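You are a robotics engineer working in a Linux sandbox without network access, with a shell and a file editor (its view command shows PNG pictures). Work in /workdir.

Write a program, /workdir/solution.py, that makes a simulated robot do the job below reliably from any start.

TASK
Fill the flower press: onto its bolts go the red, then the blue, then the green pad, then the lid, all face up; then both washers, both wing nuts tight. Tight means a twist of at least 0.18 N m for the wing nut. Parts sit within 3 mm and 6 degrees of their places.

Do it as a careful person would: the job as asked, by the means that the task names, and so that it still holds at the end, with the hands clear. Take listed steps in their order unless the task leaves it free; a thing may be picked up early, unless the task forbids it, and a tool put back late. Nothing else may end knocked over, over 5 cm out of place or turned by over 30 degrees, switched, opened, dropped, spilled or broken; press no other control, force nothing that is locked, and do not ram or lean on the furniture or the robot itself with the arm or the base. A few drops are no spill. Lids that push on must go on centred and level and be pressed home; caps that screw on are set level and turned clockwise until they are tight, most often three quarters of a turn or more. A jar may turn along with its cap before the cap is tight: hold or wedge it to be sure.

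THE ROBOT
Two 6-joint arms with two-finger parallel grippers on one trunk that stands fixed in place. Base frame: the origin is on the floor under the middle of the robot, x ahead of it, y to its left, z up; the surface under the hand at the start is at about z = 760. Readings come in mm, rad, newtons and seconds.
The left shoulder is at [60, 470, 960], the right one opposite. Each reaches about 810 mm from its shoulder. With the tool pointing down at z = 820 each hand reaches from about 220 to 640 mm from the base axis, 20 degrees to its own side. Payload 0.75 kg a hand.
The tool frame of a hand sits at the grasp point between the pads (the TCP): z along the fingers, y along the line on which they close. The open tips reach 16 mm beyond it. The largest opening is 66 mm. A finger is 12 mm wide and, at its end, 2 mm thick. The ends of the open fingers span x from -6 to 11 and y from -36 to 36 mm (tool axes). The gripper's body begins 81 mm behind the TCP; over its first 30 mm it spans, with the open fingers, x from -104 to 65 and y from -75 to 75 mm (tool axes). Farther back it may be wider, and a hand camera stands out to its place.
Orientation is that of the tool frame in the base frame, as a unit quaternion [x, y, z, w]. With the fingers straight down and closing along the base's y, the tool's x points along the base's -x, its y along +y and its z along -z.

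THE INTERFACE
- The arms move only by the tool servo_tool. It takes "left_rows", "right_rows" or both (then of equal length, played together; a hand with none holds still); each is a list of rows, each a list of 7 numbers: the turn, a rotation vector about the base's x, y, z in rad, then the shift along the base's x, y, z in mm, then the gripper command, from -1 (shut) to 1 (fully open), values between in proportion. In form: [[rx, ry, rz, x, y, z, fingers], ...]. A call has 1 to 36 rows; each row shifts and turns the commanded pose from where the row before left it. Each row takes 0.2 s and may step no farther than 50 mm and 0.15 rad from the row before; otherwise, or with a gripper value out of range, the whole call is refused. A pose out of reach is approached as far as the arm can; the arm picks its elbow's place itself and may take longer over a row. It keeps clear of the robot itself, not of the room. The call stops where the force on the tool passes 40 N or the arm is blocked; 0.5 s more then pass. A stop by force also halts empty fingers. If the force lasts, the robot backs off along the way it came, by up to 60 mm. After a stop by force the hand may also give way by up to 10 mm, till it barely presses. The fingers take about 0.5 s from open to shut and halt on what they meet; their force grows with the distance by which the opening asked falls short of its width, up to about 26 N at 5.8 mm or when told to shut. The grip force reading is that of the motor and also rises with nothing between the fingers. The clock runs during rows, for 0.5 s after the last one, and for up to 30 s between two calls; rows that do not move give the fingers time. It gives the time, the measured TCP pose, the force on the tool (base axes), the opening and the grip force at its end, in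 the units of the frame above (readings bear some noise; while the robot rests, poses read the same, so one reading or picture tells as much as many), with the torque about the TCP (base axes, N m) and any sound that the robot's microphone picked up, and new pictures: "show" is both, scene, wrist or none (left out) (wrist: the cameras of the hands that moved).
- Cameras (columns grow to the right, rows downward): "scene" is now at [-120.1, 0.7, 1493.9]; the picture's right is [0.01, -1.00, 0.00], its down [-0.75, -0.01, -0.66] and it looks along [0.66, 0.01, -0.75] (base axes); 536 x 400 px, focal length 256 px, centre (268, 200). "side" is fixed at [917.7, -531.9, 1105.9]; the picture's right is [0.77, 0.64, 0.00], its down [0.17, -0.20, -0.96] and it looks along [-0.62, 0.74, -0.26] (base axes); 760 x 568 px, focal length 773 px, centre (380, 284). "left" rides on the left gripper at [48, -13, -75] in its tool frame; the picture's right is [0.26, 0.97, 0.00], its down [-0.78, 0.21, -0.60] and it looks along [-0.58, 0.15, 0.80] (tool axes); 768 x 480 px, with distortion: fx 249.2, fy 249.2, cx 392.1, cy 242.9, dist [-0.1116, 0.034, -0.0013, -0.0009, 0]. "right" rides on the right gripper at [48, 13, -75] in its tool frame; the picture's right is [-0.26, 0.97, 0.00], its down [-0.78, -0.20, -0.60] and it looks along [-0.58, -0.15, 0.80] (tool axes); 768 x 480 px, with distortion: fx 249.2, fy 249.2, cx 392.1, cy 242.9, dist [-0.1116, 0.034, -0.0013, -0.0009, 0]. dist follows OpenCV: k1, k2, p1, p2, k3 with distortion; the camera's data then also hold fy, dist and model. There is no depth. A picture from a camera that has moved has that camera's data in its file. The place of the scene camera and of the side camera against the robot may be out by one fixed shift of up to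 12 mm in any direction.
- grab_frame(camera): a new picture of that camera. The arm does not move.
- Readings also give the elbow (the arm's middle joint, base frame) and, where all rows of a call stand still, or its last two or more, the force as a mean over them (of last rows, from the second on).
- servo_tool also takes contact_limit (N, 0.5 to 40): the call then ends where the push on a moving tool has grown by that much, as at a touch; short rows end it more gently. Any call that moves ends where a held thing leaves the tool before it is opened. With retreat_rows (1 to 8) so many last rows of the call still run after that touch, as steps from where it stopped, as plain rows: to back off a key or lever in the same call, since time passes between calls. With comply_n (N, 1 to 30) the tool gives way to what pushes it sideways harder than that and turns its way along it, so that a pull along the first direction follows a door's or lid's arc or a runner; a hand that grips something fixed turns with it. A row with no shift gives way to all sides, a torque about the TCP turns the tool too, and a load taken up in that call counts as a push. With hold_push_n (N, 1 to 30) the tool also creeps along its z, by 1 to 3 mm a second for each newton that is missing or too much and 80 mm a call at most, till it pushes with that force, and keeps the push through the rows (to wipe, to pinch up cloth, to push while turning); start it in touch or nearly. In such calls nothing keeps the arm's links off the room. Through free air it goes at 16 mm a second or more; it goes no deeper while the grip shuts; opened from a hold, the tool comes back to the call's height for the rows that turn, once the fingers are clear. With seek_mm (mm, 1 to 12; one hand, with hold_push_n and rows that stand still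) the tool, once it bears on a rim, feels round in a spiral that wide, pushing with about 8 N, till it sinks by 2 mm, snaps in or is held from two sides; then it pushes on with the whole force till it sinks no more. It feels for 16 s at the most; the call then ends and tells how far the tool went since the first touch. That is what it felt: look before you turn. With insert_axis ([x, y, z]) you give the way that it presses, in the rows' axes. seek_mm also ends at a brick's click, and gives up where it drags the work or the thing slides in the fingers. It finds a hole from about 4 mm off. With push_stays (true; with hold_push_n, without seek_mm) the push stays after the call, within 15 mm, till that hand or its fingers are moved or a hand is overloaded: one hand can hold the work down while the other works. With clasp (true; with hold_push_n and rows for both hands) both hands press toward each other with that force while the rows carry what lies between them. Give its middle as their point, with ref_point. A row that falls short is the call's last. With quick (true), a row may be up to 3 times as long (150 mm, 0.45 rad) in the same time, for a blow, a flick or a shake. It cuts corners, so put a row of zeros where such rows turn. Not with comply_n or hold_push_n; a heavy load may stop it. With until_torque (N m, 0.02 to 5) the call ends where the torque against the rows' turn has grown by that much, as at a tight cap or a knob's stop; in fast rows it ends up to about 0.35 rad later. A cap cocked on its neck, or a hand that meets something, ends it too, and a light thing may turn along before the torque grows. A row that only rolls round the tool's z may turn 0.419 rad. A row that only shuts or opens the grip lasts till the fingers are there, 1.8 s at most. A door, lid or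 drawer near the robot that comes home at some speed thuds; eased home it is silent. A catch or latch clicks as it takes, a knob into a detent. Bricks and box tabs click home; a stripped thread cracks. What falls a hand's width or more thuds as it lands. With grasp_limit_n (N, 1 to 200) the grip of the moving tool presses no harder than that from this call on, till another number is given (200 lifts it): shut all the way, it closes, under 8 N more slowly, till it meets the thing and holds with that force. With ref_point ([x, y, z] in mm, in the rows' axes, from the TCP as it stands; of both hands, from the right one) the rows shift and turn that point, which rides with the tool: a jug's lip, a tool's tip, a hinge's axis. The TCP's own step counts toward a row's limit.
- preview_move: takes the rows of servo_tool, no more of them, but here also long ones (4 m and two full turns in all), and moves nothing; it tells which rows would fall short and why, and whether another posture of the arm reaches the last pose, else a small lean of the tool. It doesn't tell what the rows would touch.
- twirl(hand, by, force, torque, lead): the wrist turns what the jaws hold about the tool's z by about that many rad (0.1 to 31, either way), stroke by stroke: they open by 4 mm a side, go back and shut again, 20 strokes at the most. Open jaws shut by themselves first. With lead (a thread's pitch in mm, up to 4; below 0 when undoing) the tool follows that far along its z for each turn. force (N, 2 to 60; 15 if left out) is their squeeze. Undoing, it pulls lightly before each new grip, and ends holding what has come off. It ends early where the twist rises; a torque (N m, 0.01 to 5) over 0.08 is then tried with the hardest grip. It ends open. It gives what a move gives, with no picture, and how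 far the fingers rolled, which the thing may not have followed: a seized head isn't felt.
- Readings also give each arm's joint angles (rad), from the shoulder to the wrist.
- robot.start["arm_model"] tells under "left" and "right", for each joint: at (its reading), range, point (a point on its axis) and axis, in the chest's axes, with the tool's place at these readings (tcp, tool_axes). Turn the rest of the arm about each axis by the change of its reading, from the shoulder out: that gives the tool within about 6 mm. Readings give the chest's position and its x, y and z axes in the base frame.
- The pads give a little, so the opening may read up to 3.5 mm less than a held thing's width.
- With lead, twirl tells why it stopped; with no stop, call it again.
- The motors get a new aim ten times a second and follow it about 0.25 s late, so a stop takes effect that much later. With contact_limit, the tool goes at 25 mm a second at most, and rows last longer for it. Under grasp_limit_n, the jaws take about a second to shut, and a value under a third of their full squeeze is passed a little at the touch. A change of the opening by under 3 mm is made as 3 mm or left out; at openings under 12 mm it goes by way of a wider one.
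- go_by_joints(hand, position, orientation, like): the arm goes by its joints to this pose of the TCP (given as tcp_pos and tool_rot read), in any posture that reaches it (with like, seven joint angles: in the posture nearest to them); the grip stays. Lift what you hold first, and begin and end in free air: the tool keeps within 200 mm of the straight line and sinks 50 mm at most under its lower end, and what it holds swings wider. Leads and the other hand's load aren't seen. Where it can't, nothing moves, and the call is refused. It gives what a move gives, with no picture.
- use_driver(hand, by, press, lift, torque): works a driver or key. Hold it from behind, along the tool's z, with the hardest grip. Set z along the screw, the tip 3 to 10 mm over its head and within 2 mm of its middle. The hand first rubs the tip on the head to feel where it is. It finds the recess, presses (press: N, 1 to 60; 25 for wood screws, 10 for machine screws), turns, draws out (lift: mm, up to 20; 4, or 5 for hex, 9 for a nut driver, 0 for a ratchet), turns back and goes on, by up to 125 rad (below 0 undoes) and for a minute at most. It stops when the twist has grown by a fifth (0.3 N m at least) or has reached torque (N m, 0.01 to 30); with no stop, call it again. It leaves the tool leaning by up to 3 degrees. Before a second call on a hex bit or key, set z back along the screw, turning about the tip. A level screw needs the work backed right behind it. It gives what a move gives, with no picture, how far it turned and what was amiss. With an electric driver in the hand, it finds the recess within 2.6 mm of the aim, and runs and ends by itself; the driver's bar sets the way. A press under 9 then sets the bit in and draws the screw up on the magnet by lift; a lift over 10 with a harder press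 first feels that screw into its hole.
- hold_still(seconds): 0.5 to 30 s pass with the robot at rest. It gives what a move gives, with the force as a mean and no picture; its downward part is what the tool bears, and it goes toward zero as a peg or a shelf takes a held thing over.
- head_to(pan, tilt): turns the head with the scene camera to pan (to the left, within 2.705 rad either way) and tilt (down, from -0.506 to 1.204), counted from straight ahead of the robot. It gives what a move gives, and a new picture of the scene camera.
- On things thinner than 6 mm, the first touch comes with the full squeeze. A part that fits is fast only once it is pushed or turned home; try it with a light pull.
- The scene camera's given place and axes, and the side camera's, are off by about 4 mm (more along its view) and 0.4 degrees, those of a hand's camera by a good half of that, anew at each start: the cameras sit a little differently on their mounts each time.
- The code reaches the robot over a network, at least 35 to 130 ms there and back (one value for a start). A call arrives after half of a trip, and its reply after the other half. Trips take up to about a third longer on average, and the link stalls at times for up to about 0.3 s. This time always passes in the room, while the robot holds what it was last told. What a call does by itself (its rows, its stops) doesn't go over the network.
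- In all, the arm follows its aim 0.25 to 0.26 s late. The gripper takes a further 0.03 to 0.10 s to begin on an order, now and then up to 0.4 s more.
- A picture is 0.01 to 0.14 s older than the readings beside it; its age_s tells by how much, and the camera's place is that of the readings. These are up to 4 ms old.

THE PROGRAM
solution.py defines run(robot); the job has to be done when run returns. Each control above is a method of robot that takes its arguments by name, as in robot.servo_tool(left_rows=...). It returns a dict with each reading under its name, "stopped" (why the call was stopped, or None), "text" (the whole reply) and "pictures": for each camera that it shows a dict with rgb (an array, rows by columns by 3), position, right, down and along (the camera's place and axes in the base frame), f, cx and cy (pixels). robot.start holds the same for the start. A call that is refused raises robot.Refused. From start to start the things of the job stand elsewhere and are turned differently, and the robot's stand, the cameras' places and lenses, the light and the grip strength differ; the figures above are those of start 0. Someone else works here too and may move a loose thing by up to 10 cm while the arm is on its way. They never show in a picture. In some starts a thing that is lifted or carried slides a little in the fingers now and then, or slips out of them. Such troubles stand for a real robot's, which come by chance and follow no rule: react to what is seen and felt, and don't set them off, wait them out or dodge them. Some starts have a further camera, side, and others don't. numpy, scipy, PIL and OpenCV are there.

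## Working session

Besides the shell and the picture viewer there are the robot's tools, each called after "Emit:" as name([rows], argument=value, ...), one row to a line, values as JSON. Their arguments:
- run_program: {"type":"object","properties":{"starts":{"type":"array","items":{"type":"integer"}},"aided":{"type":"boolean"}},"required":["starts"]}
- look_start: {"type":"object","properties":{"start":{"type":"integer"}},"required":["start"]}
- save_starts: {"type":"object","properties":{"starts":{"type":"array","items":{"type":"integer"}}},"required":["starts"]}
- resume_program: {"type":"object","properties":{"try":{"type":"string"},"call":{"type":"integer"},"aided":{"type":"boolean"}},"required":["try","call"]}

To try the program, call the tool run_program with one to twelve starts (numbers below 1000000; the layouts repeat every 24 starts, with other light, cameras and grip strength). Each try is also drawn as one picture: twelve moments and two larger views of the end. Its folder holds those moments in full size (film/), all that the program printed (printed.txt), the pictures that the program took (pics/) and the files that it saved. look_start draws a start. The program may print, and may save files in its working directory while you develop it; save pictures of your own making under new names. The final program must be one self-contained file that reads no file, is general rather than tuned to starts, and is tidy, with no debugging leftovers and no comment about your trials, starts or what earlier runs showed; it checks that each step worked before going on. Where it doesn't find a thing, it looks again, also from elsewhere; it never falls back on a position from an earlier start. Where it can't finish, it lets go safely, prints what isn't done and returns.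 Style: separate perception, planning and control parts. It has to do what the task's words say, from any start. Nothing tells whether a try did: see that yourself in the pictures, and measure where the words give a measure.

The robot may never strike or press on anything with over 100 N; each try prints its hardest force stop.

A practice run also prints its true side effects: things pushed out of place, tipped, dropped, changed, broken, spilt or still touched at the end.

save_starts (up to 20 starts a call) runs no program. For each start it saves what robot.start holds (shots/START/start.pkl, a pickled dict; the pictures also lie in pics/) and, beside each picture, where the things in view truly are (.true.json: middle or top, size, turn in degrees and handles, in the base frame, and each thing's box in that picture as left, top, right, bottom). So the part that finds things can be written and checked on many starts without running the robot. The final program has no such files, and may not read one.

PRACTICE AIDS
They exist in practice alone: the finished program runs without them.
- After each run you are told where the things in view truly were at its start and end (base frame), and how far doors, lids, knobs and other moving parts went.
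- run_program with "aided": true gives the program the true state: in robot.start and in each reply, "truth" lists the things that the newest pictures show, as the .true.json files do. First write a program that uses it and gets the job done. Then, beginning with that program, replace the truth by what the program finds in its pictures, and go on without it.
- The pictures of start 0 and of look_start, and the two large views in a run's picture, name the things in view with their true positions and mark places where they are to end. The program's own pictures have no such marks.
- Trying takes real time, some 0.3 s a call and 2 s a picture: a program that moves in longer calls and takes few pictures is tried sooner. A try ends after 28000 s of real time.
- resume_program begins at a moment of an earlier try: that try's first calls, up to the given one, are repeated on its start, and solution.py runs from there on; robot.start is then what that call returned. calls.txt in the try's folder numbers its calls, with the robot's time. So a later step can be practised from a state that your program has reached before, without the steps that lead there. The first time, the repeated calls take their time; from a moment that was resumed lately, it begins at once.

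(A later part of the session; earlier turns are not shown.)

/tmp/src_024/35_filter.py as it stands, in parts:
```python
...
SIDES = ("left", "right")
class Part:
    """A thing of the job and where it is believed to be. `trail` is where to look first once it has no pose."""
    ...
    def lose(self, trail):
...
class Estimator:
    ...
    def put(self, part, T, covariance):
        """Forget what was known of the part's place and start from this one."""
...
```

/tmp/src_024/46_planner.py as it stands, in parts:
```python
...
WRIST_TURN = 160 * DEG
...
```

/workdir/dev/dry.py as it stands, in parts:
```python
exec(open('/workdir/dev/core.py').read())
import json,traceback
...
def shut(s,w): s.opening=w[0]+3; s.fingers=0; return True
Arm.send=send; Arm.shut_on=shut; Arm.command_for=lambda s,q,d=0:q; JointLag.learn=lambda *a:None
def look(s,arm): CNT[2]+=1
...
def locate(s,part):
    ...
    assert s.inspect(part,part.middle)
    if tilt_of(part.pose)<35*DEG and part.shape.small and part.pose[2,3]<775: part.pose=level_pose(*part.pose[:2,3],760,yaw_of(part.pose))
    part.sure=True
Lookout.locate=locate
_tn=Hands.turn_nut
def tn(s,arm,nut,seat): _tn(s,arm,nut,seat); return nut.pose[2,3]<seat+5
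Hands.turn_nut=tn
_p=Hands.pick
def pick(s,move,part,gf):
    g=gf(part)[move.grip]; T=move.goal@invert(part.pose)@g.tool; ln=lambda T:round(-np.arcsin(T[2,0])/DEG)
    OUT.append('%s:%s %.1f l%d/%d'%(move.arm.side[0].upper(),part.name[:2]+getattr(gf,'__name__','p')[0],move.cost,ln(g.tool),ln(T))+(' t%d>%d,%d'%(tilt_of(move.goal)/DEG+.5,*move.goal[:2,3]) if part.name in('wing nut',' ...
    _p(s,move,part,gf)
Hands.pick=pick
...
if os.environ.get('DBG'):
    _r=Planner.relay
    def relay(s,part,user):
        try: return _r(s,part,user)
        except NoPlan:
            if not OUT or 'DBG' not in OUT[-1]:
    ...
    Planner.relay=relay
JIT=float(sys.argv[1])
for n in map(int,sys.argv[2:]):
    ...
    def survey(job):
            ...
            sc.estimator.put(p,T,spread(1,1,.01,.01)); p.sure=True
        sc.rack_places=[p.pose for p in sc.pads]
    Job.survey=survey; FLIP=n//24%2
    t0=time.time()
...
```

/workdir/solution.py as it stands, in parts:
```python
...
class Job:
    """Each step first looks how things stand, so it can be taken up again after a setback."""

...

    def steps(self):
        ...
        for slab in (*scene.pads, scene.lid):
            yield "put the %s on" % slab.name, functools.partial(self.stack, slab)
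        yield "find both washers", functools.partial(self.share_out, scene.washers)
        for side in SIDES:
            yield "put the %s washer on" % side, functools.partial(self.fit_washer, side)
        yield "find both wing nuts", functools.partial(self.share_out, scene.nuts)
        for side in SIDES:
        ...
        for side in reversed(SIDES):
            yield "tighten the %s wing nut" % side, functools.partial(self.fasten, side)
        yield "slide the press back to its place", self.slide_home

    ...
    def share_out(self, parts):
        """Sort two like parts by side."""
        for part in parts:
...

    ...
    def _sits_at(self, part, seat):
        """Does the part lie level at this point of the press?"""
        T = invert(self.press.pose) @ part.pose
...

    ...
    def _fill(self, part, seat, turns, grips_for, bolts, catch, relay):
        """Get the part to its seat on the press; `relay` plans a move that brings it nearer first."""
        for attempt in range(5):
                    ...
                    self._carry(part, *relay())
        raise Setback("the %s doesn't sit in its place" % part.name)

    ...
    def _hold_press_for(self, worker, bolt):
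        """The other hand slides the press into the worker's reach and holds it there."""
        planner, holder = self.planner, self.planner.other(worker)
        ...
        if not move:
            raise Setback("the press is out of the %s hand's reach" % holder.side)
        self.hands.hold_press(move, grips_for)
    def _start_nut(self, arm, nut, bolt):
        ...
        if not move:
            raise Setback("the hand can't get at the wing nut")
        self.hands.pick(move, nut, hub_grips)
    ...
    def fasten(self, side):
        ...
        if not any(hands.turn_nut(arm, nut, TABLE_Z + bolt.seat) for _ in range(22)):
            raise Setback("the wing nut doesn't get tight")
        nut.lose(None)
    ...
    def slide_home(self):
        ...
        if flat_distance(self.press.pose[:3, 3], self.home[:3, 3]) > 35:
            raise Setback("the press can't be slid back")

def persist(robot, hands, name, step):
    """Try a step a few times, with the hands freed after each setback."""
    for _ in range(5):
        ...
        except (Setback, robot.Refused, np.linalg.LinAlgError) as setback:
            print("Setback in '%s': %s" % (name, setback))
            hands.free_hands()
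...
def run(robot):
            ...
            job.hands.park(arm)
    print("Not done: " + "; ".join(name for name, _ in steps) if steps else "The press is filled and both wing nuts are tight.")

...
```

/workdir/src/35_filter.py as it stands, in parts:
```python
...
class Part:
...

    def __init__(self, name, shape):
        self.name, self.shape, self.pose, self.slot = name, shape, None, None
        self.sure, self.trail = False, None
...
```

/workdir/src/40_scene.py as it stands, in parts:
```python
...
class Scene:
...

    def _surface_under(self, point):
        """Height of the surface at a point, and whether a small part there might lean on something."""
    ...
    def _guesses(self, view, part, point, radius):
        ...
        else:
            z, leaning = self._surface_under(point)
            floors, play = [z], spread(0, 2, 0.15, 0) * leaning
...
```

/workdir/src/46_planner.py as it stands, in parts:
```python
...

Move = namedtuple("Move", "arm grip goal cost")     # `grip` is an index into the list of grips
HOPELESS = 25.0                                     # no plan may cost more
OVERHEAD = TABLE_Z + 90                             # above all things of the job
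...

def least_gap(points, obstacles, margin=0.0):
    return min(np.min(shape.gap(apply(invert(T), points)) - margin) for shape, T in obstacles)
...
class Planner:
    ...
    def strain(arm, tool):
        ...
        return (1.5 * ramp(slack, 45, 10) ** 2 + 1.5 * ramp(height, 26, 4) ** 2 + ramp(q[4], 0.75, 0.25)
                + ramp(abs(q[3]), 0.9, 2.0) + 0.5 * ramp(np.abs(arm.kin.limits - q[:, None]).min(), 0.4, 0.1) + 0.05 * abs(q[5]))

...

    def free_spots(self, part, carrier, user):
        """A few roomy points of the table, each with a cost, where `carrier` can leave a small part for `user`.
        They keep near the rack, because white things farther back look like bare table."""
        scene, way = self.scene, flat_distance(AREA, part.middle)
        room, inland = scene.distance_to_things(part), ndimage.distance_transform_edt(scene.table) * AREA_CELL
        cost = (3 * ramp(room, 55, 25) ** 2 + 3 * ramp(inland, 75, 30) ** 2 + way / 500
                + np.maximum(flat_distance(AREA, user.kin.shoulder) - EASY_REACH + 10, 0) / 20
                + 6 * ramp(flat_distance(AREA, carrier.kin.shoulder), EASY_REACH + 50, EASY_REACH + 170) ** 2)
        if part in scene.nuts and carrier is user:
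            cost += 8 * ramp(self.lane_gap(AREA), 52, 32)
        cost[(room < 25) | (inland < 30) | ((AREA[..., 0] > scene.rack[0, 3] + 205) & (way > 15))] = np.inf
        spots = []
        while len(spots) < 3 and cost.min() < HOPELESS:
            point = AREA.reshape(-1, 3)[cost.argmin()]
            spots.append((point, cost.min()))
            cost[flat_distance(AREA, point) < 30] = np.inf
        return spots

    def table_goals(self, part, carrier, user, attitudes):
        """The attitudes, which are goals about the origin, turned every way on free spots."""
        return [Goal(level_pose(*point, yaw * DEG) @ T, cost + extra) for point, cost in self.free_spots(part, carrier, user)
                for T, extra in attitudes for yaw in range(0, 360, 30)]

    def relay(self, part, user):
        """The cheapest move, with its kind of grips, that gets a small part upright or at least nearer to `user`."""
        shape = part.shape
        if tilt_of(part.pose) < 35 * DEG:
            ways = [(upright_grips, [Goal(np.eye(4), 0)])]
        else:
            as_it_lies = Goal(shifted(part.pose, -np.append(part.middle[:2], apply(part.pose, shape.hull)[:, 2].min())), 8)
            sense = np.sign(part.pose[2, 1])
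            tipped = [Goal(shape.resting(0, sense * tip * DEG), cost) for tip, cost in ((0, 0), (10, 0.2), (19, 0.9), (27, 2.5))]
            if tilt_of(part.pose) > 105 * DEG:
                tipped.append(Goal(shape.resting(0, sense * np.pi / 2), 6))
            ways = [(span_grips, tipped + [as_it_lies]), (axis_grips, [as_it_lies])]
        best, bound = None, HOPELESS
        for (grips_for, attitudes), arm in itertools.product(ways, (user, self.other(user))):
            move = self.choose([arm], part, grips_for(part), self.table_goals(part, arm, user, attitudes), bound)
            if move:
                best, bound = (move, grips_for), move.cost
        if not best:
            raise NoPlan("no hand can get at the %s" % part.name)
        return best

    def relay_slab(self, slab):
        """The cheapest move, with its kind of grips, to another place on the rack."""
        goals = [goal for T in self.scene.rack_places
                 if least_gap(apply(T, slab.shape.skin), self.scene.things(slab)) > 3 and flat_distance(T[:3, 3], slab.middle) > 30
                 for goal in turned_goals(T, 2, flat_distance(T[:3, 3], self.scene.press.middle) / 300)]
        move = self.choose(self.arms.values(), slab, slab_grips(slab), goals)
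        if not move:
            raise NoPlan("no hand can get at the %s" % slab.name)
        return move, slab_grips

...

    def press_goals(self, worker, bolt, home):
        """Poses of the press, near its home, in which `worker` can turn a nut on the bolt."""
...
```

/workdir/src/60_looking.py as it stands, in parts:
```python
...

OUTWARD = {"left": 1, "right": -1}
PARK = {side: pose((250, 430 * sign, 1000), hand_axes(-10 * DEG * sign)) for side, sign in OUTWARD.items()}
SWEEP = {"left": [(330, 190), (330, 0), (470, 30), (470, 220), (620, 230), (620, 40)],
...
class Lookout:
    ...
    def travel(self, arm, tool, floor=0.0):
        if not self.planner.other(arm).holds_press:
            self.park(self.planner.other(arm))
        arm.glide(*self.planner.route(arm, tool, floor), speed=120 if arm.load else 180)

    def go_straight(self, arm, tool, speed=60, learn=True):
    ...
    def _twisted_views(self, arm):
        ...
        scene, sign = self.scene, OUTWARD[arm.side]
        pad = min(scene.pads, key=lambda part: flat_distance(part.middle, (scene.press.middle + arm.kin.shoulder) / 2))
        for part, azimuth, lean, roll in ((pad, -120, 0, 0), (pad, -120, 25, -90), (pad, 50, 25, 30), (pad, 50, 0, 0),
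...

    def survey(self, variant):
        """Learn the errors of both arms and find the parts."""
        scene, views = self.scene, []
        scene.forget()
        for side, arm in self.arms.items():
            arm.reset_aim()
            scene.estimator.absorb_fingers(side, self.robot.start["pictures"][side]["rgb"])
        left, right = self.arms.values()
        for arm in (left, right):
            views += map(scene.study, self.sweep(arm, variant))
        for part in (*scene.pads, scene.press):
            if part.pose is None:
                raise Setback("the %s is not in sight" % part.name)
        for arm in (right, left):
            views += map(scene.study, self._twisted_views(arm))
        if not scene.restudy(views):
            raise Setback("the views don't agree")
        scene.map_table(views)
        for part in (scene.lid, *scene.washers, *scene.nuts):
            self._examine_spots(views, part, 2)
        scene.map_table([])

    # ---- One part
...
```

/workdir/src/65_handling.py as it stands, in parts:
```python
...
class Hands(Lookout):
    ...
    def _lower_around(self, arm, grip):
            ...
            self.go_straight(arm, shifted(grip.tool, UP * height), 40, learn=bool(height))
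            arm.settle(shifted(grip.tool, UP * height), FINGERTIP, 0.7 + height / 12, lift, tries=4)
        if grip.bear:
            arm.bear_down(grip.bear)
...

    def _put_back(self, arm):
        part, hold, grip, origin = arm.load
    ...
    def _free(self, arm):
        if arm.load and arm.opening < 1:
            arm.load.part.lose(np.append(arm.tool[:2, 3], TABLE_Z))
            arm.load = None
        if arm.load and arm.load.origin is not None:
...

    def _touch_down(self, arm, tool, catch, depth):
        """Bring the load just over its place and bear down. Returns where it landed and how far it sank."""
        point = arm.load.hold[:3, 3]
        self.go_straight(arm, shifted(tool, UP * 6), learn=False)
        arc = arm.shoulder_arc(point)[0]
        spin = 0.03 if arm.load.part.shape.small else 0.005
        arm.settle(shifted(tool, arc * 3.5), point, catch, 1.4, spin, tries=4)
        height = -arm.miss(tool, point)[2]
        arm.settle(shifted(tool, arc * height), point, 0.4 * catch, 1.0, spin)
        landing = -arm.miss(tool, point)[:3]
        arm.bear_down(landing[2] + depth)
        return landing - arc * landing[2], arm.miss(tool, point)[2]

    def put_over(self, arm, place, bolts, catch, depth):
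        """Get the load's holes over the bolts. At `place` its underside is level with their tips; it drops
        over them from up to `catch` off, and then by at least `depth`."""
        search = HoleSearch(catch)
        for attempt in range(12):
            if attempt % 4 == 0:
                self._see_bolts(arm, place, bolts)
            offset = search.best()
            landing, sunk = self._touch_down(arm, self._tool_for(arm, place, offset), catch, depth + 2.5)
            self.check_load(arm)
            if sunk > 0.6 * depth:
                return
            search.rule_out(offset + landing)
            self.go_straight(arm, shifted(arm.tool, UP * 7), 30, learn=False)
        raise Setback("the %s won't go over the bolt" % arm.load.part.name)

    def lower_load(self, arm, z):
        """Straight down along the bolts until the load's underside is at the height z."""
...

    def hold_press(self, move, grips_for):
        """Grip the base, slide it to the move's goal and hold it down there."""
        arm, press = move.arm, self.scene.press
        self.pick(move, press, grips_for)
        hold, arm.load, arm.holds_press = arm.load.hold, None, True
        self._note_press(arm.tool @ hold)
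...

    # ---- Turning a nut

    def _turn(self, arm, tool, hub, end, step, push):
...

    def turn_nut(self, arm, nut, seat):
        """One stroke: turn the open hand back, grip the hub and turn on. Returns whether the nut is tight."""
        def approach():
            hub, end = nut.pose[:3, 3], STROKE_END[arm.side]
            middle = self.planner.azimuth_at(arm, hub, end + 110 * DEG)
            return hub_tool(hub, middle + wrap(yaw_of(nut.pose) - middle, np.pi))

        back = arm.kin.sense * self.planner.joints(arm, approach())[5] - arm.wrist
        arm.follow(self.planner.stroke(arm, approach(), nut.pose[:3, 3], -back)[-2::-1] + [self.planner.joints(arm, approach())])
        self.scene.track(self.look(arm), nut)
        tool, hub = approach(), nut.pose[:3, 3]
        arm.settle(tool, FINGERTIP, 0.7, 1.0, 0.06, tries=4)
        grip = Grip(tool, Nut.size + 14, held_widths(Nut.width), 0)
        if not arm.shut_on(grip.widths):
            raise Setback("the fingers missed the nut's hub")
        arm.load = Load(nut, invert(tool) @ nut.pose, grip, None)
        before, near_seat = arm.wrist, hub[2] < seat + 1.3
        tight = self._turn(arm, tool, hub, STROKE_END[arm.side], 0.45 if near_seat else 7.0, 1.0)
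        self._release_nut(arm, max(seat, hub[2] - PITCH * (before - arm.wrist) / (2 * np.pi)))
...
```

```bash
cd /workdir && python3 - <<'E'
import sys; sys.path.insert(0,'dev')
from ed import *
sub('46','''Move = namedtuple("Move", "arm grip goal cost")     # `grip` is an index into the list of grips
''','''OUTWARD = {"left": 1, "right": -1}
''')
sub('60','''OUTWARD = {"left": 1, "right": -1}
''','')
redef('46','least_gap','''
class Move(namedtuple("Move", "arm part grips_for choice goal cost")):
    """An arm is to take a part to the pose `goal`."""

    @property
    def grip(self):
        """The chosen grip, for the part as it is now believed to lie."""
        return self.grips_for(self.part)[self.choice]


def least_gap(points, obstacles, margin=0.0):
    return np.min(gaps_to(points, obstacles) - margin)
''')
sub('46',"0.5 * ramp(np.abs(arm.kin.limits - q[:, None]).min(), 0.4, 0.1) + 0.05 * abs(q[5]))","0.5 * ramp(np.abs(arm.kin.limits - q[:, None]).min(), 0.3, 0.0) + 0.05 * abs(q[5]))")
redef('46','Planner.choose','''
    def choose(self, arms, part, grips_for, goals, bound=HOPELESS):
        """The cheapest way for one of the arms to take the part to one of the goals, or None."""
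        best, cheapest, grips = None, min((goal.cost for goal in goals), default=HOPELESS), grips_for(part)
        picks = [(grip.cost + self.strain(arm, grip.tool), arm, i) for arm in arms for i, grip in enumerate(grips)]
        for cost, arm, i in sorted(picks, key=lambda pick: pick[0]):
            if cost + cheapest < bound:
                tool, opening = grips[i][:2]
                cost += self.crowding(arm, tool, opening, part)
                goal = self.best_goal(arm, part, invert(tool) @ part.pose, opening, goals, bound - cost)
                if goal:
                    best, bound = Move(arm, part, grips_for, i, goal.pose, cost + goal.cost), cost + goal.cost - 0.03
        return best
''')
redef('46','Planner.lane_gap','''
    def _working_y(self, arm):
        """How far toward its own side the arm needs the press in order to turn a nut."""
        shoulder = arm.kin.shoulder
        aside = np.sqrt(max(EASY_REACH ** 2 - (self.scene.press.middle[0] - shoulder[0]) ** 2, 200 ** 2))
        return shoulder[1] - OUTWARD[arm.side] * (aside + BOLT_X)

    def waiting_room(self, points, worker):
        """How far the worker's nut would be, at these points, from where the press slides and the other hand holds it."""
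        press, sign = self.scene.press, OUTWARD[worker.side]
        x, y = press.middle[:2]
        ends = {arm.side: OUTWARD[arm.side] * max(OUTWARD[arm.side] * np.array([y, self._working_y(arm)]))
                for arm in self.arms.values()}
        half_x, half_y = np.abs(press.pose[:2, :2]) @ [SLAB_LENGTH / 2, SLAB_WIDTH / 2]
        from_lane = np.maximum.reduce([np.abs(points[..., 0] - x) - half_x, points[..., 1] - ends["left"] - half_y,
                                       ends["right"] - half_y - points[..., 1]])
        return np.minimum(from_lane, flat_distance(points, (x, self._working_y(worker) - sign * BOLT_X, 0)) - 150)
''')
redef('46','Planner.free_spots','''
    def free_spots(self, part, carrier, user):
        """A few roomy points of the table or the rack, each with a cost, where `carrier` can leave a small part for `user`.
        They keep near the rack, because white things farther back look like bare table."""
        scene, inland = self.scene, ndimage.distance_transform_edt(self.scene.table) * AREA_CELL
        safe = (inland > 30) & ((AREA[..., 0] < scene.rack[0, 3] + 205) | (flat_distance(AREA, part.middle) < 15))
        bays = apply(scene.rack, Rack.bays)
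        points, inland = np.vstack([AREA[safe], bays]), np.append(inland[safe], np.full(len(bays), 60))
        room = np.append(scene.distance_to_things(part)[safe], gaps_to(bays + UP * 10, scene.things(part)))
        cost = (3 * ramp(room, 55, 25) ** 2 + 3 * ramp(inland, 75, 30) ** 2 + flat_distance(points, part.middle) / 500
                + np.maximum(flat_distance(points, user.kin.shoulder) - EASY_REACH + 10, 0) / 20
                + (np.maximum(flat_distance(points, carrier.kin.shoulder) - EASY_REACH - 50, 0) / 40) ** 2)
        if part in scene.nuts:
            cost += (8 if carrier is user else 1) * ramp(self.waiting_room(points, user), 52, 32)
        cost[room < 25] = np.inf
        spots = []
        while len(spots) < 5 and cost.min() < HOPELESS:
            spots.append((points[cost.argmin()], cost.min()))
            cost += 6 * ramp(flat_distance(points, spots[-1][0]), 75, 15) ** 2
        return spots
''')
redef('46','Planner.relay','''
    def relay(self, part, user):
        """The cheapest move that gets a small part upright or at least nearer to `user`, or None."""
        shape = part.shape
        if tilt_of(part.pose) < 35 * DEG:
            ways = [(upright_grips, [Goal(np.eye(4), 0)])]
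        else:
            as_it_lies = Goal(shifted(part.pose, -np.append(part.middle[:2], apply(part.pose, shape.hull)[:, 2].min())), 7)
            sense = np.sign(part.pose[2, 1])
            tipped = [Goal(shape.resting(0, sense * tip * DEG), cost) for tip, cost in ((0, 0), (10, 0.2), (19, 0.9), (27, 2.5))]
            if tilt_of(part.pose) > 105 * DEG:
                tipped.append(Goal(shape.resting(0, sense * np.pi / 2), 4))
            ways = [(span_grips, tipped + [as_it_lies]), (axis_grips, [as_it_lies])]
        best = None
        for (grips_for, attitudes), arm in itertools.product(ways, (user, self.other(user))):
            goals = self.table_goals(part, arm, user, attitudes)
            best = self.choose([arm], part, grips_for, goals, best.cost if best else HOPELESS) or best
        return best
''')
redef('46','Planner.table_goals','''
    def table_goals(self, part, carrier, user, attitudes):
        """The attitudes, which are goals about the origin, turned every way on free spots.
        A part that is left lying is easiest to stand up when its top points at the user's shoulder."""
        goals = [Goal(level_pose(*point, yaw * DEG) @ T, cost + extra + 3 * (carrier is not user))
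                 for point, cost in self.free_spots(part, carrier, user) for T, extra in attitudes for yaw in range(0, 360, 30)]
        return [Goal(T, cost + (T[2, 2] < 0.5) * (1 - T[:2, 2] @ unit(user.kin.shoulder[:2] - T[:2, 3]))) for T, cost in goals]
''')
redef('46','Planner.relay_slab','''
    def relay_slab(self, slab):
        """The cheapest move to another place on the rack, or None."""
        places = [self.scene.rack @ pose(place) for place in Rack.places]
        goals = [goal for T in places
                 if least_gap(apply(T, slab.shape.skin), self.scene.things(slab)) > 3 and flat_distance(T[:3, 3], slab.middle) > 30
                 for goal in turned_goals(T, 2, flat_distance(T[:3, 3], self.scene.press.middle) / 300)]
        return self.choose(self.arms.values(), slab, slab_grips, goals)
''')
sub('46','''    def press_goals(self''','''    def slide(self, goals):
        """The cheapest move that slides the press to one of the goals, or None."""
        return self.choose(self.arms.values(), self.scene.press, press_grips, [goal for goal in goals if self.can_slide(goal.pose)])

    def make_room(self, plan):
        """The shortest slide of the press after which `plan` finds a move, or None."""
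        press, now = self.scene.press, self.scene.press.pose
        for x, y in sorted(itertools.product((0, -25, 40), range(-200, 201, 40)), key=np.linalg.norm)[1:]:
            move = self.slide([Goal(shifted(now, (x, y, 0)), 0)])
            if move:
                press.pose = shifted(now, 0.85 * np.array([x, y, 0]))
                helps, press.pose = plan(), now
                if helps:
                    return move
        return None

    def press_goals(self''')
# ---- looking
redef('60','Lookout.park','''
    def _take_route(self, arm, tool, floor):
        if arm.adrift:
            arm.reset_aim()
        arm.glide(*self.planner.route(arm, tool, floor), speed=120 if arm.load else 180)

    def park(self, arm):
        if flat_distance(arm.tool[:3, 3], PARK[arm.side][:3, 3]) > 60:
            self._take_route(arm, PARK[arm.side], OVERHEAD)
''')
sub('60','''            self.park(self.planner.other(arm))
        arm.glide(*self.planner.route(arm, tool, floor), speed=120 if arm.load else 180)
''','''            self.park(self.planner.other(arm))
        self._take_route(arm, tool, floor)
''')
redef('60','Lookout.survey','''
    def survey(self, variant):
        """Learn the errors of both arms and find the parts."""
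        scene, views = self.scene, []
        scene.forget()
        for side in SIDES:
            scene.estimator.absorb_fingers(side, self.robot.start["pictures"][side]["rgb"])
        left, right = self.arms.values()
        for arm in (left, right):
            views += map(scene.study, self.sweep(arm, variant))
        if scene.press.pose is None or len(scene.known()) < 2:
            raise Setback("the press or the pads are not in sight")
        for arm in (right, left):
            views += map(scene.study, self._twisted_views(arm))
        if not scene.restudy(views):
            raise Setback("the views don't agree")
        scene.map_table(views)
        for part in (*scene.pads, scene.lid, *scene.washers, *scene.nuts):
            if not part.sure:
                self._examine_spots(views, part, 2)
        scene.map_table([])
''')
sub('60',"        pad = min(scene.pads, key=","        pad = min(scene.known(scene.press), key=")
# ---- handling
redef('65','Hands.pick','''
    def pick(self, move):
        arm, part = move.arm, move.part
        self.travel(arm, shifted(move.grip.tool, UP * 55))
        arm.open_to(max(move.grip.opening, 44))
        part.sure = False
        for height in (55, 20, 35):
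            self.go_straight(arm, shifted(move.grip.tool, UP * height), 90)
            if self.scene.track(self.look(arm), part) and height < 55:
                break
        else:
            raise Setback("the %s is no longer where it was" % part.name)
        grip = move.grip
        arm.open_to(grip.opening)
        self._lower_around(arm, grip)
        if not arm.shut_on(grip.widths):
            raise Setback("the fingers missed the %s" % part.name)
        hold = invert(arm.tool) @ part.pose
        across = apply(hold, part.shape.hull)[:, 1]
        arm.load = Load(part, shifted(hold, -Y_AXIS * (across.min() + across.max()) / 2), grip, part.pose)
        part.lose(part.middle)
''')
sub('65','''            arm.settle(shifted(grip.tool, UP * height), FINGERTIP, 0.7 + height / 12, lift, tries=4)
''','''            if arm.settle(shifted(grip.tool, UP * height), FINGERTIP, 0.7 + height / 12, lift, tries=5) > 4 + height / 4:
                raise Setback("the %s hand is held up" % arm.side)
''')
sub('65','''    def _put_back(self, arm):''','''    def carry(self, move):
        self.pick(move)
        self.put_down(move.arm, move.goal)

    def _put_back(self, arm):''')
sub('65',"            arm.load.part.lose(np.append(arm.tool[:2, 3], TABLE_Z))\n","""            tips = apply(arm.tool, FINGERTIP)
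            arm.load.part.lose(np.append(tips[:2], self.scene.surface_under(tips)[0] + 7))
""")
sub('40',"def _surface_under","def surface_under"); sub('40',"self._surface_under","self.surface_under")
redef('65','Hands._touch_down','''
    def _touch_down(self, arm, tool, catch, depth):
        """Bring the load just over its place and bear down. Returns how far from there it landed."""
        point = arm.load.hold[:3, 3]
        self.go_straight(arm, shifted(tool, UP * 6), learn=False)
        arc = arm.shoulder_arc(point)[0]
        spin = 0.03 if arm.load.part.shape.small else 0.005
        arm.settle(shifted(tool, arc * 3.5), point, catch, 1.4, spin, tries=4)
        height = -arm.miss(tool, point)[2]
        arm.settle(shifted(tool, arc * height), point, 0.4 * catch, 1.0, spin)
        landing = -arm.miss(tool, point)[:3]
        arm.bear_down(landing[2] + depth)
        return landing - arc * landing[2]

    def depth_on(self, arm, bolts):
        """How far the load's underside is below the tips of the bolts, at the least."""
        return apply(invert(arm.tool @ arm.load.hold) @ self.scene.press.pose, [bolt.tip for bolt in bolts])[:, 2].min()
''')
redef('65','Hands.put_over','''
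    def put_over(self, arm, place, bolts, catch, depth):
        """Get the load's holes over the bolts. At `place` its underside is level with their tips; it drops
        over them from up to `catch` off, and then by at least `depth`."""
        search = HoleSearch(catch)
        for attempt in range(12):
            if attempt % 4 == 0:
                self._see_bolts(arm, place, bolts)
            offset = search.best()
            search.rule_out(offset + self._touch_down(arm, self._tool_for(arm, place, offset), catch, depth + 3))
            if self._see_load(arm, self.look(arm)):
                search = HoleSearch(catch)
            if self.depth_on(arm, bolts) > 0.6 * depth:
                return
            self.go_straight(arm, shifted(arm.tool, UP * 7), 30, learn=False)
        raise Setback("the %s won't go over the bolt" % arm.load.part.name)
''')
redef('65','Hands.lower_load','''
    def lower_load(self, arm, seat):
        """Down along the bolts until the load is at `seat` in the frame of the press."""
        step = -arm.miss(self._tool_for(arm, seat, 0), arm.load.hold[:3, 3])[:3] * [0.5, 0.5, 1]
        for _ in range(3):
            self.go_straight(arm, shifted(arm.tool, -step), 25, learn=False)
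            self.check_load(arm)
            step = -arm.miss(self._tool_for(arm, seat, 0), arm.load.hold[:3, 3])[2] * UP
            if step[2] < 1.8:
                return
        if step[2] > 5:
            raise Setback("the %s sticks on the bolts" % arm.load.part.name)
''')
sub('65','''    def hold_press(self, move, grips_for):''','''    def hold_press(self, move):''')
sub('65',"        self.pick(move, press, grips_for)\n","        self.pick(move)\n")
sub('65','''    # ---- Turning a nut
''','''    def slide_press(self, move):
        self.hold_press(move)
        self.release_press()

    # ---- Turning a nut
''')
redef('65','Hands.start_nut','''
    def start_nut(self, arm, bolt):
        """Put the held nut over the bolt and turn it as far as the wrist goes, so that the thread takes."""
        for _ in range(3):
            tip = apply(self.scene.press.pose, bolt.tip)
            tool = hub_tool(tip, self.planner.azimuth_at(arm, tip, WRIST_TURN - 20 * DEG))
            place = invert(self.scene.press.pose) @ level_pose(*tip, yaw_of(tool @ arm.load.hold))
            self.put_over(arm, place, [bolt], 0.55, NUT_SINKS)
            angle, origin, arm.load = arm.wrist + WRIST_TURN, arm.load.origin, arm.load._replace(origin=None)
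            self._turn(arm, arm.tool, (arm.tool @ arm.load.hold)[:3, 3], -WRIST_TURN, 7.0, 3.0)
            if self.depth_on(arm, [bolt]) > 0.6 * NUT_SINKS:
                self._release_nut(arm, tip[2] - NUT_SINKS - PITCH * angle / (2 * np.pi))
                return
            arm.load = arm.load._replace(origin=origin)
        raise Setback("the thread won't take the nut")

    def _over_nut(self, arm, nut):
        """The tool's pose at which a stroke begins."""
        hub = nut.pose[:3, 3]
        middle = self.planner.azimuth_at(arm, hub, STROKE_END[arm.side] + 110 * DEG)
        return hub_tool(hub, middle + wrap(yaw_of(nut.pose) - middle, np.pi))

    def return_to_nut(self, arm, nut, T):
        """Lower the open hand around a nut that is already on its bolt, at about the pose T."""
        self.scene.estimator.put(nut, T, spread(1.5, 0.5, 0.02, 0.1))
        self.travel(arm, shifted(self._over_nut(arm, nut), UP * 30))
        arm.open_to(Nut.size + 14)
        if not self.scene.track(self.look(arm), nut):
            nut.sure = False
            raise Setback("the wing nut is no longer on its bolt")
        self.go_straight(arm, self._over_nut(arm, nut), 40)
''')
redef('65','Hands.turn_nut','''
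    def turn_nut(self, arm, nut, seat):
        """One stroke: turn the open hand back, grip the hub and turn on. Returns whether the nut is tight."""
        start = self.planner.joints(arm, self._over_nut(arm, nut))
        back = self.planner.stroke(arm, self._over_nut(arm, nut), nut.pose[:3, 3], arm.wrist - arm.kin.sense * start[5])
        arm.follow(back[-2::-1] + [start])
        nut.sure = False
        self.scene.track(self.look(arm), nut)
        tool, hub = self._over_nut(arm, nut), nut.pose[:3, 3]
        grip = Grip(tool, Nut.size + 14, held_widths(Nut.width), 0)
        if arm.settle(tool, FINGERTIP, 0.8, 1.2, 0.06, tries=5) > 4 or not arm.shut_on(grip.widths):
            raise Setback("the fingers missed the nut's hub")
        arm.load = Load(nut, invert(tool) @ nut.pose, grip, None)
        before, near_seat = arm.wrist, hub[2] < seat + 1.3
        tight = self._turn(arm, tool, hub, STROKE_END[arm.side], 0.45 if near_seat else 7.0, 1.0)
        self._release_nut(arm, max(seat, hub[2] - PITCH * (before - arm.wrist) / (2 * np.pi)))
        return tight and hub[2] < seat + 2
''')
E
cat > src/70_job.py <<'E'


# ======================================================================================
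# The job
# ======================================================================================

class Job:
    """Each step first looks how things stand, so it can be taken up again after a setback."""

    def __init__(self, robot):
        self.hands = Hands(robot)
        self.scene, self.planner, self.arms = self.hands.scene, self.hands.planner, self.hands.arms
        self.press, self.bolts = self.scene.press, self.scene.press.shape.bolts
        self.home, self.surveys = None, itertools.count()

    def steps(self):
        scene = self.scene
        yield "find the parts", self.survey
        for slab in (*scene.pads, scene.lid):
            yield "put the %s on" % slab.name, functools.partial(self.stack, slab)
        yield "find both washers", functools.partial(self.share_out, scene.washers)
        for side in SIDES:
            yield "put the %s washer on" % side, functools.partial(self.fit_washer, side)
        yield "find both wing nuts", functools.partial(self.share_out, scene.nuts)
        yield "stand the wing nuts up", functools.partial(self.stand_nuts, SIDES)
        for side in reversed(SIDES):
            yield "tighten the %s wing nut" % side, functools.partial(self.fasten, side)
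        yield "slide the press back to its place", self.slide_home

    def survey(self):
        self.hands.survey(next(self.surveys))

    def share_out(self, parts):
        """Sort two like parts by side."""
        for part in parts:
            if part.pose is None:
                self.hands.locate(part)
        parts.sort(key=lambda part: -part.middle[1])

    def _note_home(self):
        if self.home is None:
            self.home = self.press.pose

    def _make_room(self, part, plan):
        """Slide the press out of the way of a move that `plan` can't find so far."""
        self.hands.locate(self.press)
        self._note_home()
        move = self.planner.make_room(plan)
        if not move:
            part.sure = False
            raise Setback("no hand can get at the %s" % part.name)
        self.hands.slide_press(move)

    # ---- Pads, lid and washers

    def _sits_at(self, part, seat):
        """Does the part lie level at this point of the press?"""
        T = invert(self.press.pose) @ part.pose
        in_line = part.shape.small or abs(wrap(yaw_of(T), np.pi)) < 3 * DEG
        return np.linalg.norm(T[:3, 3] - seat) < 3 and tilt_of(T) < 5 * DEG and in_line

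    def _fit(self, move, bolts, catch):
        hands, arm = self.hands, move.arm
        seat = invert(self.press.pose) @ move.goal
        hands.pick(move)
        hands.put_over(arm, shifted(seat, UP * (BOLT_TOP - seat[2, 3])), bolts, catch, 5.0)
        hands.lower_load(arm, seat)
        hands.let_go(arm)
        move.part.sure = self.scene.track(hands.look(arm), move.part)
        if not self._sits_at(move.part, seat[:3, 3]):
            move.part.sure = self.press.sure = False

    def _fill(self, part, seat, turns, grips_for, bolts, catch, relay):
        """Get the part to its seat on the press; `relay` plans a move that brings it nearer first."""
        def direct():
            goals = turned_goals(self.press.pose @ pose(seat), turns)
            return tilt_of(part.pose) < 35 * DEG and self.planner.choose(self.arms.values(), part, grips_for, goals)

        for attempt in range(6):
            self.hands.locate(part)
            self.hands.locate(self.press)
            if self._sits_at(part, seat):
                part.lose(None)
                return
            move = direct()
            detour = (not move or move.cost > 4 + 3 * attempt) and relay()
            if detour and (not move or detour.cost + 2 < move.cost):
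                self.hands.carry(detour)
            elif move:
                self._fit(move, bolts, catch)
            else:
                self._make_room(part, lambda: direct() or relay())
        raise Setback("the %s doesn't sit in its place" % part.name)

    def stack(self, slab):
        self._fill(slab, UP * self.press.shape.height, 2, slab_grips, self.bolts.values(), 1.6,
                   lambda: self.planner.relay_slab(slab))
        self.press.shape.add_slab(slab.shape)

    def fit_washer(self, side):
        washer, bolt = self.scene.washers[SIDES.index(side)], self.bolts[side]
        user = min(self.arms.values(), key=lambda arm: flat_distance(apply(self.press.pose, bolt.foot), arm.kin.shoulder))
        self._fill(washer, bolt.foot + UP * bolt.seat, 24, upright_grips, [bolt], 0.55,
                   lambda: self.planner.relay(washer, user))
        bolt.add_washer()

    # ---- Wing nuts

    def _nut_for(self, side):
        return self.scene.nuts[SIDES.index(side)]

    def _hub_move(self, side):
        nut = self._nut_for(side)
        return self.planner.choose([self.arms[side]], nut, hub_grips, [Goal(nut.pose, 0)])

    def _stands_ready(self, side):
        """Is the nut upright, where its hand can take it from straight above, and out of the press's way?"""
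        nut = self._nut_for(side)
        self.hands.locate(nut)
        return tilt_of(nut.pose) < 10 * DEG and self.planner.waiting_room(nut.middle, self.arms[side]) > 26 and self._hub_move(side)

    def stand_nuts(self, sides):
        def relay():
            return next(filter(None, (self.planner.relay(self._nut_for(side), self.arms[side]) for side in sides)), None)

        for _ in range(9):
            sides = [side for side in sides if not self._stands_ready(side)]
            if not sides:
                return
            move = relay()
            if move:
                self.hands.carry(move)
            else:
                self._make_room(self._nut_for(sides[0]), relay)
        raise Setback("a wing nut won't stand")

    def _hold_press_for(self, worker, bolt):
        """The other hand slides the press into the worker's reach and holds it there."""
        planner, holder = self.planner, self.planner.other(worker)
        self._note_home()
        move = planner.choose([holder], self.press, functools.partial(press_grips, bolt=bolt),
                              planner.press_goals(worker, bolt, self.home))
        if not move:
            raise Setback("the press is out of the %s hand's reach" % holder.side)
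        self.hands.hold_press(move)

    def fasten(self, side):
        hands, arm, bolt, nut = self.hands, self.arms[side], self.bolts[side], self._nut_for(side)
        hands.locate(self.press)
        hands.locate(nut)
        on_press = invert(self.press.pose) @ nut.pose
        if flat_distance(on_press[:3, 3], bolt.foot) < 4 and tilt_of(on_press) < 15 * DEG:
            self._hold_press_for(arm, bolt)
            hands.return_to_nut(arm, nut, self.press.pose @ on_press)
        else:
            self.stand_nuts([side])
            self._hold_press_for(arm, bolt)
            move = self._hub_move(side)
            if not move:
                raise Setback("the hand can't get at the wing nut")
            hands.pick(move)
            hands.start_nut(arm, bolt)
        if not any(hands.turn_nut(arm, nut, TABLE_Z + bolt.seat) for _ in range(22)):
            raise Setback("the wing nut doesn't get tight")
        nut.lose(None)
        bolt.add_nut()
        hands.free_hands()

    def slide_home(self):
        for _ in range(3):
            self.hands.locate(self.press)
            step = step_between(self.press.pose, self.home)
            if np.linalg.norm(step[:2]) < 12 and abs(step[5]) < 8 * DEG:
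                return
            move = self.planner.slide([Goal(nudged(self.press.pose, step * share), 15 * (1 - share))
                                       for share in (1, 0.9, 0.75, 0.5)])
            if move:
                self.hands.slide_press(move)
        if flat_distance(self.press.pose[:3, 3], self.home[:3, 3]) > 35:
            raise Setback("the press can't be slid back")


def persist(robot, hands, name, step):
    """Try a step a few times, with the hands freed after each setback."""
    for _ in range(7):
        try:
            step()
            return True
        except (Setback, robot.Refused, np.linalg.LinAlgError) as setback:
            print("Setback in '%s': %s" % (name, setback))
            hands.free_hands()
    return False


def run(robot):
    job = Job(robot)
    steps = list(job.steps())
    while steps and persist(robot, job.hands, *steps[0]):
        steps.pop(0)
    for arm in job.arms.values():
        with contextlib.suppress(Setback):
            job.hands.park(arm)
    print("Not done: " + "; ".join(name for name, _ in steps) if steps else "The press is filled and both wing nuts are tight.")
E
python3 - <<'E'
import sys; sys.path.insert(0,'/workdir/dev')
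from ed import *
f='/workdir/dev/dry.py'
sub(f,"""def pick(s,move,part,gf):
    g=gf(part)[move.grip];""","""def pick(s,move):
    part,gf,g=move.part,move.grips_for,move.grip;""")
sub(f,"_p(s,move,part,gf)","_p(s,move)")
sub(f,"""        try: return _r(s,part,user)
        except NoPlan:""","""        r=_r(s,part,user)
        if r: return r
        else:""")
sub(f,"            raise\n","")
sub(f,"        sc.rack_places=[p.pose for p in sc.pads]\n","")
sub(f,"Arm.send=send;","Arm.reset_aim=lambda s:None; Arm.send=send;")
sub(f,"if tilt_of(part.pose)<35*DEG and part.shape.small and part.pose[2,3]<775: part.pose=level_pose(*part.pose[:2,3],760,yaw_of(part.pose))","if tilt_of(part.pose)<35*DEG and part.shape.small and part.pose[2,3]<785: part.pose=level_pose(*part.pose[:2,3],s.scene.surface_under(part.middle)[0],yaw_of(part.pose))")
E
export OMP_NUM_THREADS=1 OPENBLAS_NUM_THREADS=1; (python3 dev/dry.py 0 $(seq 0 11) > /tmp/d1.txt 2>&1 &  python3 dev/dry.py 0 $(seq 12 23) > /tmp/d2.txt 2>&1; wait); cat /tmp/d1.txt /tmp/d2.txt | cut -c1-330
```

```text
0 7s [220, 2244, 72] L:wia 8.3 l-20/-20 t90>549,225 | L:wis 2.1 l-35/45 t10>544,232 | R:wis 1.6 l-25/46 t19>446,-212 | L:prp 1.9 l-30/-30 t0>487,-32 | R:prp 1.7 l-30/-30 t0>487,38 | R:prp 0.9 l38/38 t0>499,78
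1 7s [204, 2126, 67] L:wis 1.0 l-35/45 t10>487,256 | R:wis 1.3 l-35/45 t10>466,-163 | L:prp 1.6 l-20/-20 t0>448,1 | R:prp 1.7 l-30/-30 t0>460,51 | R:prp 0.8 l38/38 t0>460,101
2 7s [224, 2291, 72] R:lis 2.0 l40/40 | L:wia 11.9 l48/48 t90>410,163 | L:wis 4.1 l20/-43 t27>403,165 | R:wis 2.1 l-25/46 t19>443,-200 | L:prp 1.7 l-36/-36 t0>492,-48 | R:prp 1.7 l-30/-30 t0>492,42 | L:prp 0.7 l38/38 t0>492,62
3 8s [223, 2419, 72] R:lis 2.2 l40/40 | L:wau 1.3 l-28/-28 | L:wis 8.0 l-20/-20 t90>487,253 | L:wis 2.5 l-25/46 t19>482,260 | R:wis 2.3 l-25/46 t19>446,-146 | L:prp 1.7 l-20/-20 t0>442,2 | R:prp 1.8 l-30/-30 t0>442,82 | R:prp 0.9 l38/38 t0>442,112
4 7s [204, 2117, 67] L:wis 2.4 l-20/51 t19>452,239 | R:wis 2.0 l-35/45 t10>463,-178 | L:prp 1.8 l-20/-20 t0>435,11 | R:prp 1.9 l-30/-30 t0>447,31 | R:prp 1.4 l38/38 t0>471,91
5 7s [205, 2082, 67] L:wis 5.5 l-10/53 t27>371,172 | R:wiu 0.2 l0/0 t0>436,-207 | L:prp 1.7 l-30/-30 t0>486,-44 | R:prp 1.8 l-30/-30 t0>486,26 | L:prp 1.3 l20/20 t0>522,56
6 6s [194, 2074, 64] L:wis 2.5 l-25/46 t19>482,215 | R:wis 1.0 l-35/45 t10>424,-238 | L:prp 1.1 l-30/-30 t0>457,14 | R:prp 1.9 l-20/-20 t0>469,64
7 8s [221, 2269, 72] L:wis 8.5 l20/20 t90>377,161 | L:wis 1.9 l-30/50 t10>376,167 | R:wis 1.0 l-35/45 t10>409,-205 | L:prp 2.2 l-20/-20 t0>494,-38 | R:prp 1.9 l-30/-30 t0>494,32 | L:prp 1.3 l20/20 t0>518,42
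8 7s [213, 2274, 69] R:lis 1.9 l40/40 | L:wia 10.5 l-25/-25 t90>536,203 | L:wis 2.5 l-30/50 t10>529,208 | R:wiu 0.2 l0/0 t0>520,-207 | L:prp 1.5 l-30/-30 t0>485,-34 | R:prp 2.4 l-30/-30 t0>497,56
9 7s [221, 2240, 72] L:wis 8.3 l-5/-5 t90>527,222 | L:wis 2.4 l-25/46 t19>520,227 | R:wis 1.1 l-35/45 t10>445,-160 | L:prp 1.2 l-20/-20 t0>432,21 | R:prp 2.4 l-20/-20 t0>444,51 | L:prp 0.9 l38/38 t0>456,81
10 7s [204, 2114, 67] L:wis 6.3 l-5/58 t27>402,184 | R:wis 1.1 l-35/45 t10>483,-223 | L:prp 1.3 l-30/-30 t0>487,-36 | R:prp 3.0 l-36/-36 t0>487,34 | R:prp 0.7 l38/38 t0>511,24
11 8s [237, 2375, 77] R:wau 1.6 l-28/-28 | L:wis 8.0 l-15/-15 t90>411,214 | L:wis 4.2 l20/-43 t27>403,215 | R:wia 7.5 l15/15 t90>415,-159 | R:wis 4.2 l20/-43 t27>410,-168 | L:prp 2.4 l-30/-30 t0>491,-44 | R:prp 2.0 l-30/-30 t0>491,36 | L:prp 0.8 l38/38 t0>491,126
12 7s [194, 2033, 64] L:lis 3.9 l25/25 | L:wis 3.3 l-15/48 t27>470,252 | R:wis 2.5 l-25/46 t19>309,-157 | L:prp 1.5 l-20/-20 t0>439,10 | R:prp 1.8 l-30/-30 t0>439,90
13 8s [239, 2523, 77] R:wau 4.3 l20/20 | L:wia 7.7 l25/25 t90>548,223 | L:wis 2.3 l-25/46 t19>541,227 | R:wis 1.1 l-35/45 t10>487,-211 | L:prp 1.6 l-30/-30 t0>488,-29 | R:prp 1.7 l-30/-30 t0>488,51 | L:prp 0.7 l38/38 t0>500,61
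14 7s [221, 2266, 72] L:wis 1.6 l-35/45 t10>535,274 | R:wia 7.5 l15/15 t90>480,-171 | R:wis 2.5 l-25/46 t19>476,-179 | L:prp 2.0 l-20/-20 t0>435,13 | R:prp 1.8 l-30/-30 t0>447,33 | L:prp 1.5 l20/20 t0>471,103
15 8s [164, 1866, 55] R:lis 3.1 l40/40 | L:wis 3.3 l40/-40 t10>378,169 | R:wis 1.2 l-35/45 t10>430,-202 | L:prp 1.6 l-30/-30 t0>483,-28 Setback in 'tighten the left wing nut': the press is out of the right hand's reach
16 7s [204, 2088, 67] L:wis 1.4 l-30/50 t10>475,250 | R:wis 4.3 l-10/53 t27>367,-169 | L:prp 1.4 l-20/-20 t0>441,4 | R:prp 1.5 l-30/-30 t0>453,34 | R:prp 0.7 l38/38 t0>465,74
17 7s [205, 2077, 67] L:wis 7.2 l-5/58 t27>345,167 | R:wis 1.8 l-35/45 t10>484,-205 | L:prp 1.6 l-30/-30 t0>490,-40 | R:prp 1.9 l-30/-30 t0>490,40 | L:prp 0.7 l38/38 t0>490,60
18 8s [220, 2270, 72] L:wia 10.2 l35/35 t90>349,142 | L:wis 2.9 l-20/51 t19>343,147 | R:wis 1.9 l-35/45 t10>448,-154 | L:prp 1.7 l-20/-20 t0>436,12 | R:prp 1.5 l-30/-30 t0>436,32 | R:prp 0.8 l38/38 t0>448,72
19 7s [204, 2128, 67] L:wis 2.5 l-30/50 t10>355,187 | R:wis 2.9 l-20/51 t19>354,-178 | L:prp 2.1 l-20/-20 t0>440,7 | R:prp 2.0 l-30/-30 t0>452,37 | R:prp 1.2 l38/38 t0>452,117
20 31s [998, 8946, 312] L:lis 1.6 l35/35 | L:wia 7.6 l-10/-10 t90>527,188 | L:wis 7.1 l0/0 t90>530,191 | L:wis 7.0 l0/0 t90>530,191 | L:wis 7.0 l0/0 t90>530,191 | L:wis 7.0 l0/0 t89>530,191 | L:wis 7.0 l0/0 t89>530,191 | L:wis 7.0 l0/0 t89>530,191 | L:wis 7.0 l0/0 t89>530,191 | L:wis 7.0 l0/0 t89>530,191 | L:wis 7.0 l0/0 t89>530
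21 7s [210, 2150, 69] L:wia 7.8 l25/25 t90>527,212 | L:wis 2.7 l-25/46 t19>520,218 | R:wis 1.3 l-30/50 t10>457,-151 | L:prp 1.0 l-30/-30 t0>433,19 | R:prp 3.1 l-20/-20 t0>445,69
22 7s [205, 2097, 67] R:lis 3.1 l40/40 | L:wis 4.8 l-10/53 t27>455,267 | R:wis 1.3 l-35/45 t10>463,-166 | L:prp 1.6 l-20/-20 t0>439,15 | R:prp 1.9 l-30/-30 t0>451,75 | R:prp 0.9 l38/38 t0>463,115
23 7s [204, 2115, 67] L:wis 2.4 l-30/50 t10>361,146 | R:wis 1.4 l-30/50 t10>469,-202 | L:prp 1.6 l-20/-20 t0>441,10 | R:prp 1.7 l-30/-30 t0>453,40 | R:prp 0.8 l38/38 t0>465,70
```

```bash
cd /workdir && python3 - <<'E'
import sys; sys.path.insert(0,'dev')
from ed import *
redef('46','Planner.table_goals','''
    def _rising_cost(self, arm, part, T):
        """What it will cost to take a part that lies at T with the hand leaning toward its top, so as to stand it up."""
        grips = [grip for grip in span_grips(Part(part.name, part.shape, T)) if grip.tool[:3, 2] @ T[:3, 2] < -0.45]
        costs = [(self.strain(arm, grip.tool), grip) for grip in grips[::2]]
        return min([6] + [cost + self.crowding(arm, grip.tool, grip.opening, part) for cost, grip in costs if cost < 6])

    def table_goals(self, part, carrier, user, attitudes):
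        """The attitudes, which are goals about the origin, turned every way on free spots."""
        goals = [Goal(level_pose(*point, yaw * DEG) @ T, cost + extra + 3 * (carrier is not user))
                 for point, cost in self.free_spots(part, carrier, user) for T, extra in attitudes for yaw in range(0, 360, 30)]
        return [Goal(T, cost + (T[2, 2] < 0.5 and self._rising_cost(user, part, T))) for T, cost in goals]
''')
sub('35','''    def __init__(self, name, shape):
        self.name, self.shape, self.pose, self.slot = name, shape, None, None''','''    def __init__(self, name, shape, T=None):
        self.name, self.shape, self.pose, self.slot = name, shape, T, None''')
f='/workdir/dev/dry.py'
sub(f,"JIT=float","""    _h=Job._hold_press_for
    def h(s,w,b):
        try: _h(s,w,b)
        except Setback:
            P=s.planner; a=P.other(w); G=P.press_goals(w,b,s.home); gs=press_grips(s.press,b)
            print('goals',len(G),[(g.pose[:2,3].round().tolist(),round(float(g.cost),1)) for g in G[:4]],'grips',[(round(apply(invert(s.press.pose),g.tool[:3,3])[0]),round(-np.arcsin(g.tool[2,0])/DEG),round(float(P.strain(a,g.tool)),1),round(float(P.crowding(a,g.tool,66,s.press)),1),round(a.kin.slack(g.tool)),a.kin.solve(g.tool,0) is not None and (a.kin.solve(g.tool,0)/DEG).round().tolist()) for g in gs],file=sys.stderr); raise SystemExit
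    Job._hold_press_for=h
JIT=float""")
E
export OMP_NUM_THREADS=1 OPENBLAS_NUM_THREADS=1; DBG=1 python3 dev/dry.py 0 20 11 15 2>&1 | cut -c1-1500
```

```text
20 12s [220, 2263, 72] L:lis 1.6 l35/35 | L:wia 7.4 l10/10 t90>519,187 | L:wis 1.2 l-35/45 t10>523,196 | R:wis 2.1 l-25/46 t19>452,-146 | L:prp 1.6 l-20/-20 t0>430,22 | R:prp 1.8 l-30/-30 t0>442,82 | R:prp 0.9 l38/38 t0>442,112
11 13s [237, 2380, 77] R:wau 1.6 l-28/-28 | L:wis 7.6 l15/15 t90>560,265 | L:wis 1.0 l-35/45 t10>562,274 | R:wia 7.5 l10/10 t90>501,-204 | R:wis 1.0 l-35/45 t10>496,-199 | L:prp 2.4 l-30/-30 t0>491,-44 | R:prp 2.0 l-30/-30 t0>491,36 | L:prp 0.8 l38/38 t0>491,126
goals 60 [([495.0, 52.0], 0.8), ([495.0, 52.0], 0.8), ([495.0, 62.0], 0.8), ([483.0, 42.0], 0.8)] grips [(-77, 45, 0.6, inf, 135, [29.0, 45.0, 89.0, 68.0, 41.0, -111.0]), (-80, -36, 0.2, inf, 125, [31.0, 44.0, 86.0, 51.0, 39.0, 86.0]), (-79, -30, 0.2, inf, 115, [32.0, 44.0, 83.0, 39.0, 41.0, 98.0]), (-77, -20, 0.1, inf, 95, [36.0, 46.0, 76.0, 21.0, 47.0, 115.0]), (-67, 45, 0.6, inf, 130, [30.0, 46.0, 88.0, 67.0, 40.0, -109.0]), (-70, -36, 0.2, inf, 120, [32.0, 45.0, 84.0, 50.0, 39.0, 88.0]), (-69, -30, 0.2, inf, 109, [33.0, 45.0, 81.0, 38.0, 41.0, 100.0]), (-67, -20, 0.1, inf, 89, [36.0, 47.0, 74.0, 21.0, 48.0, 117.0])]
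```

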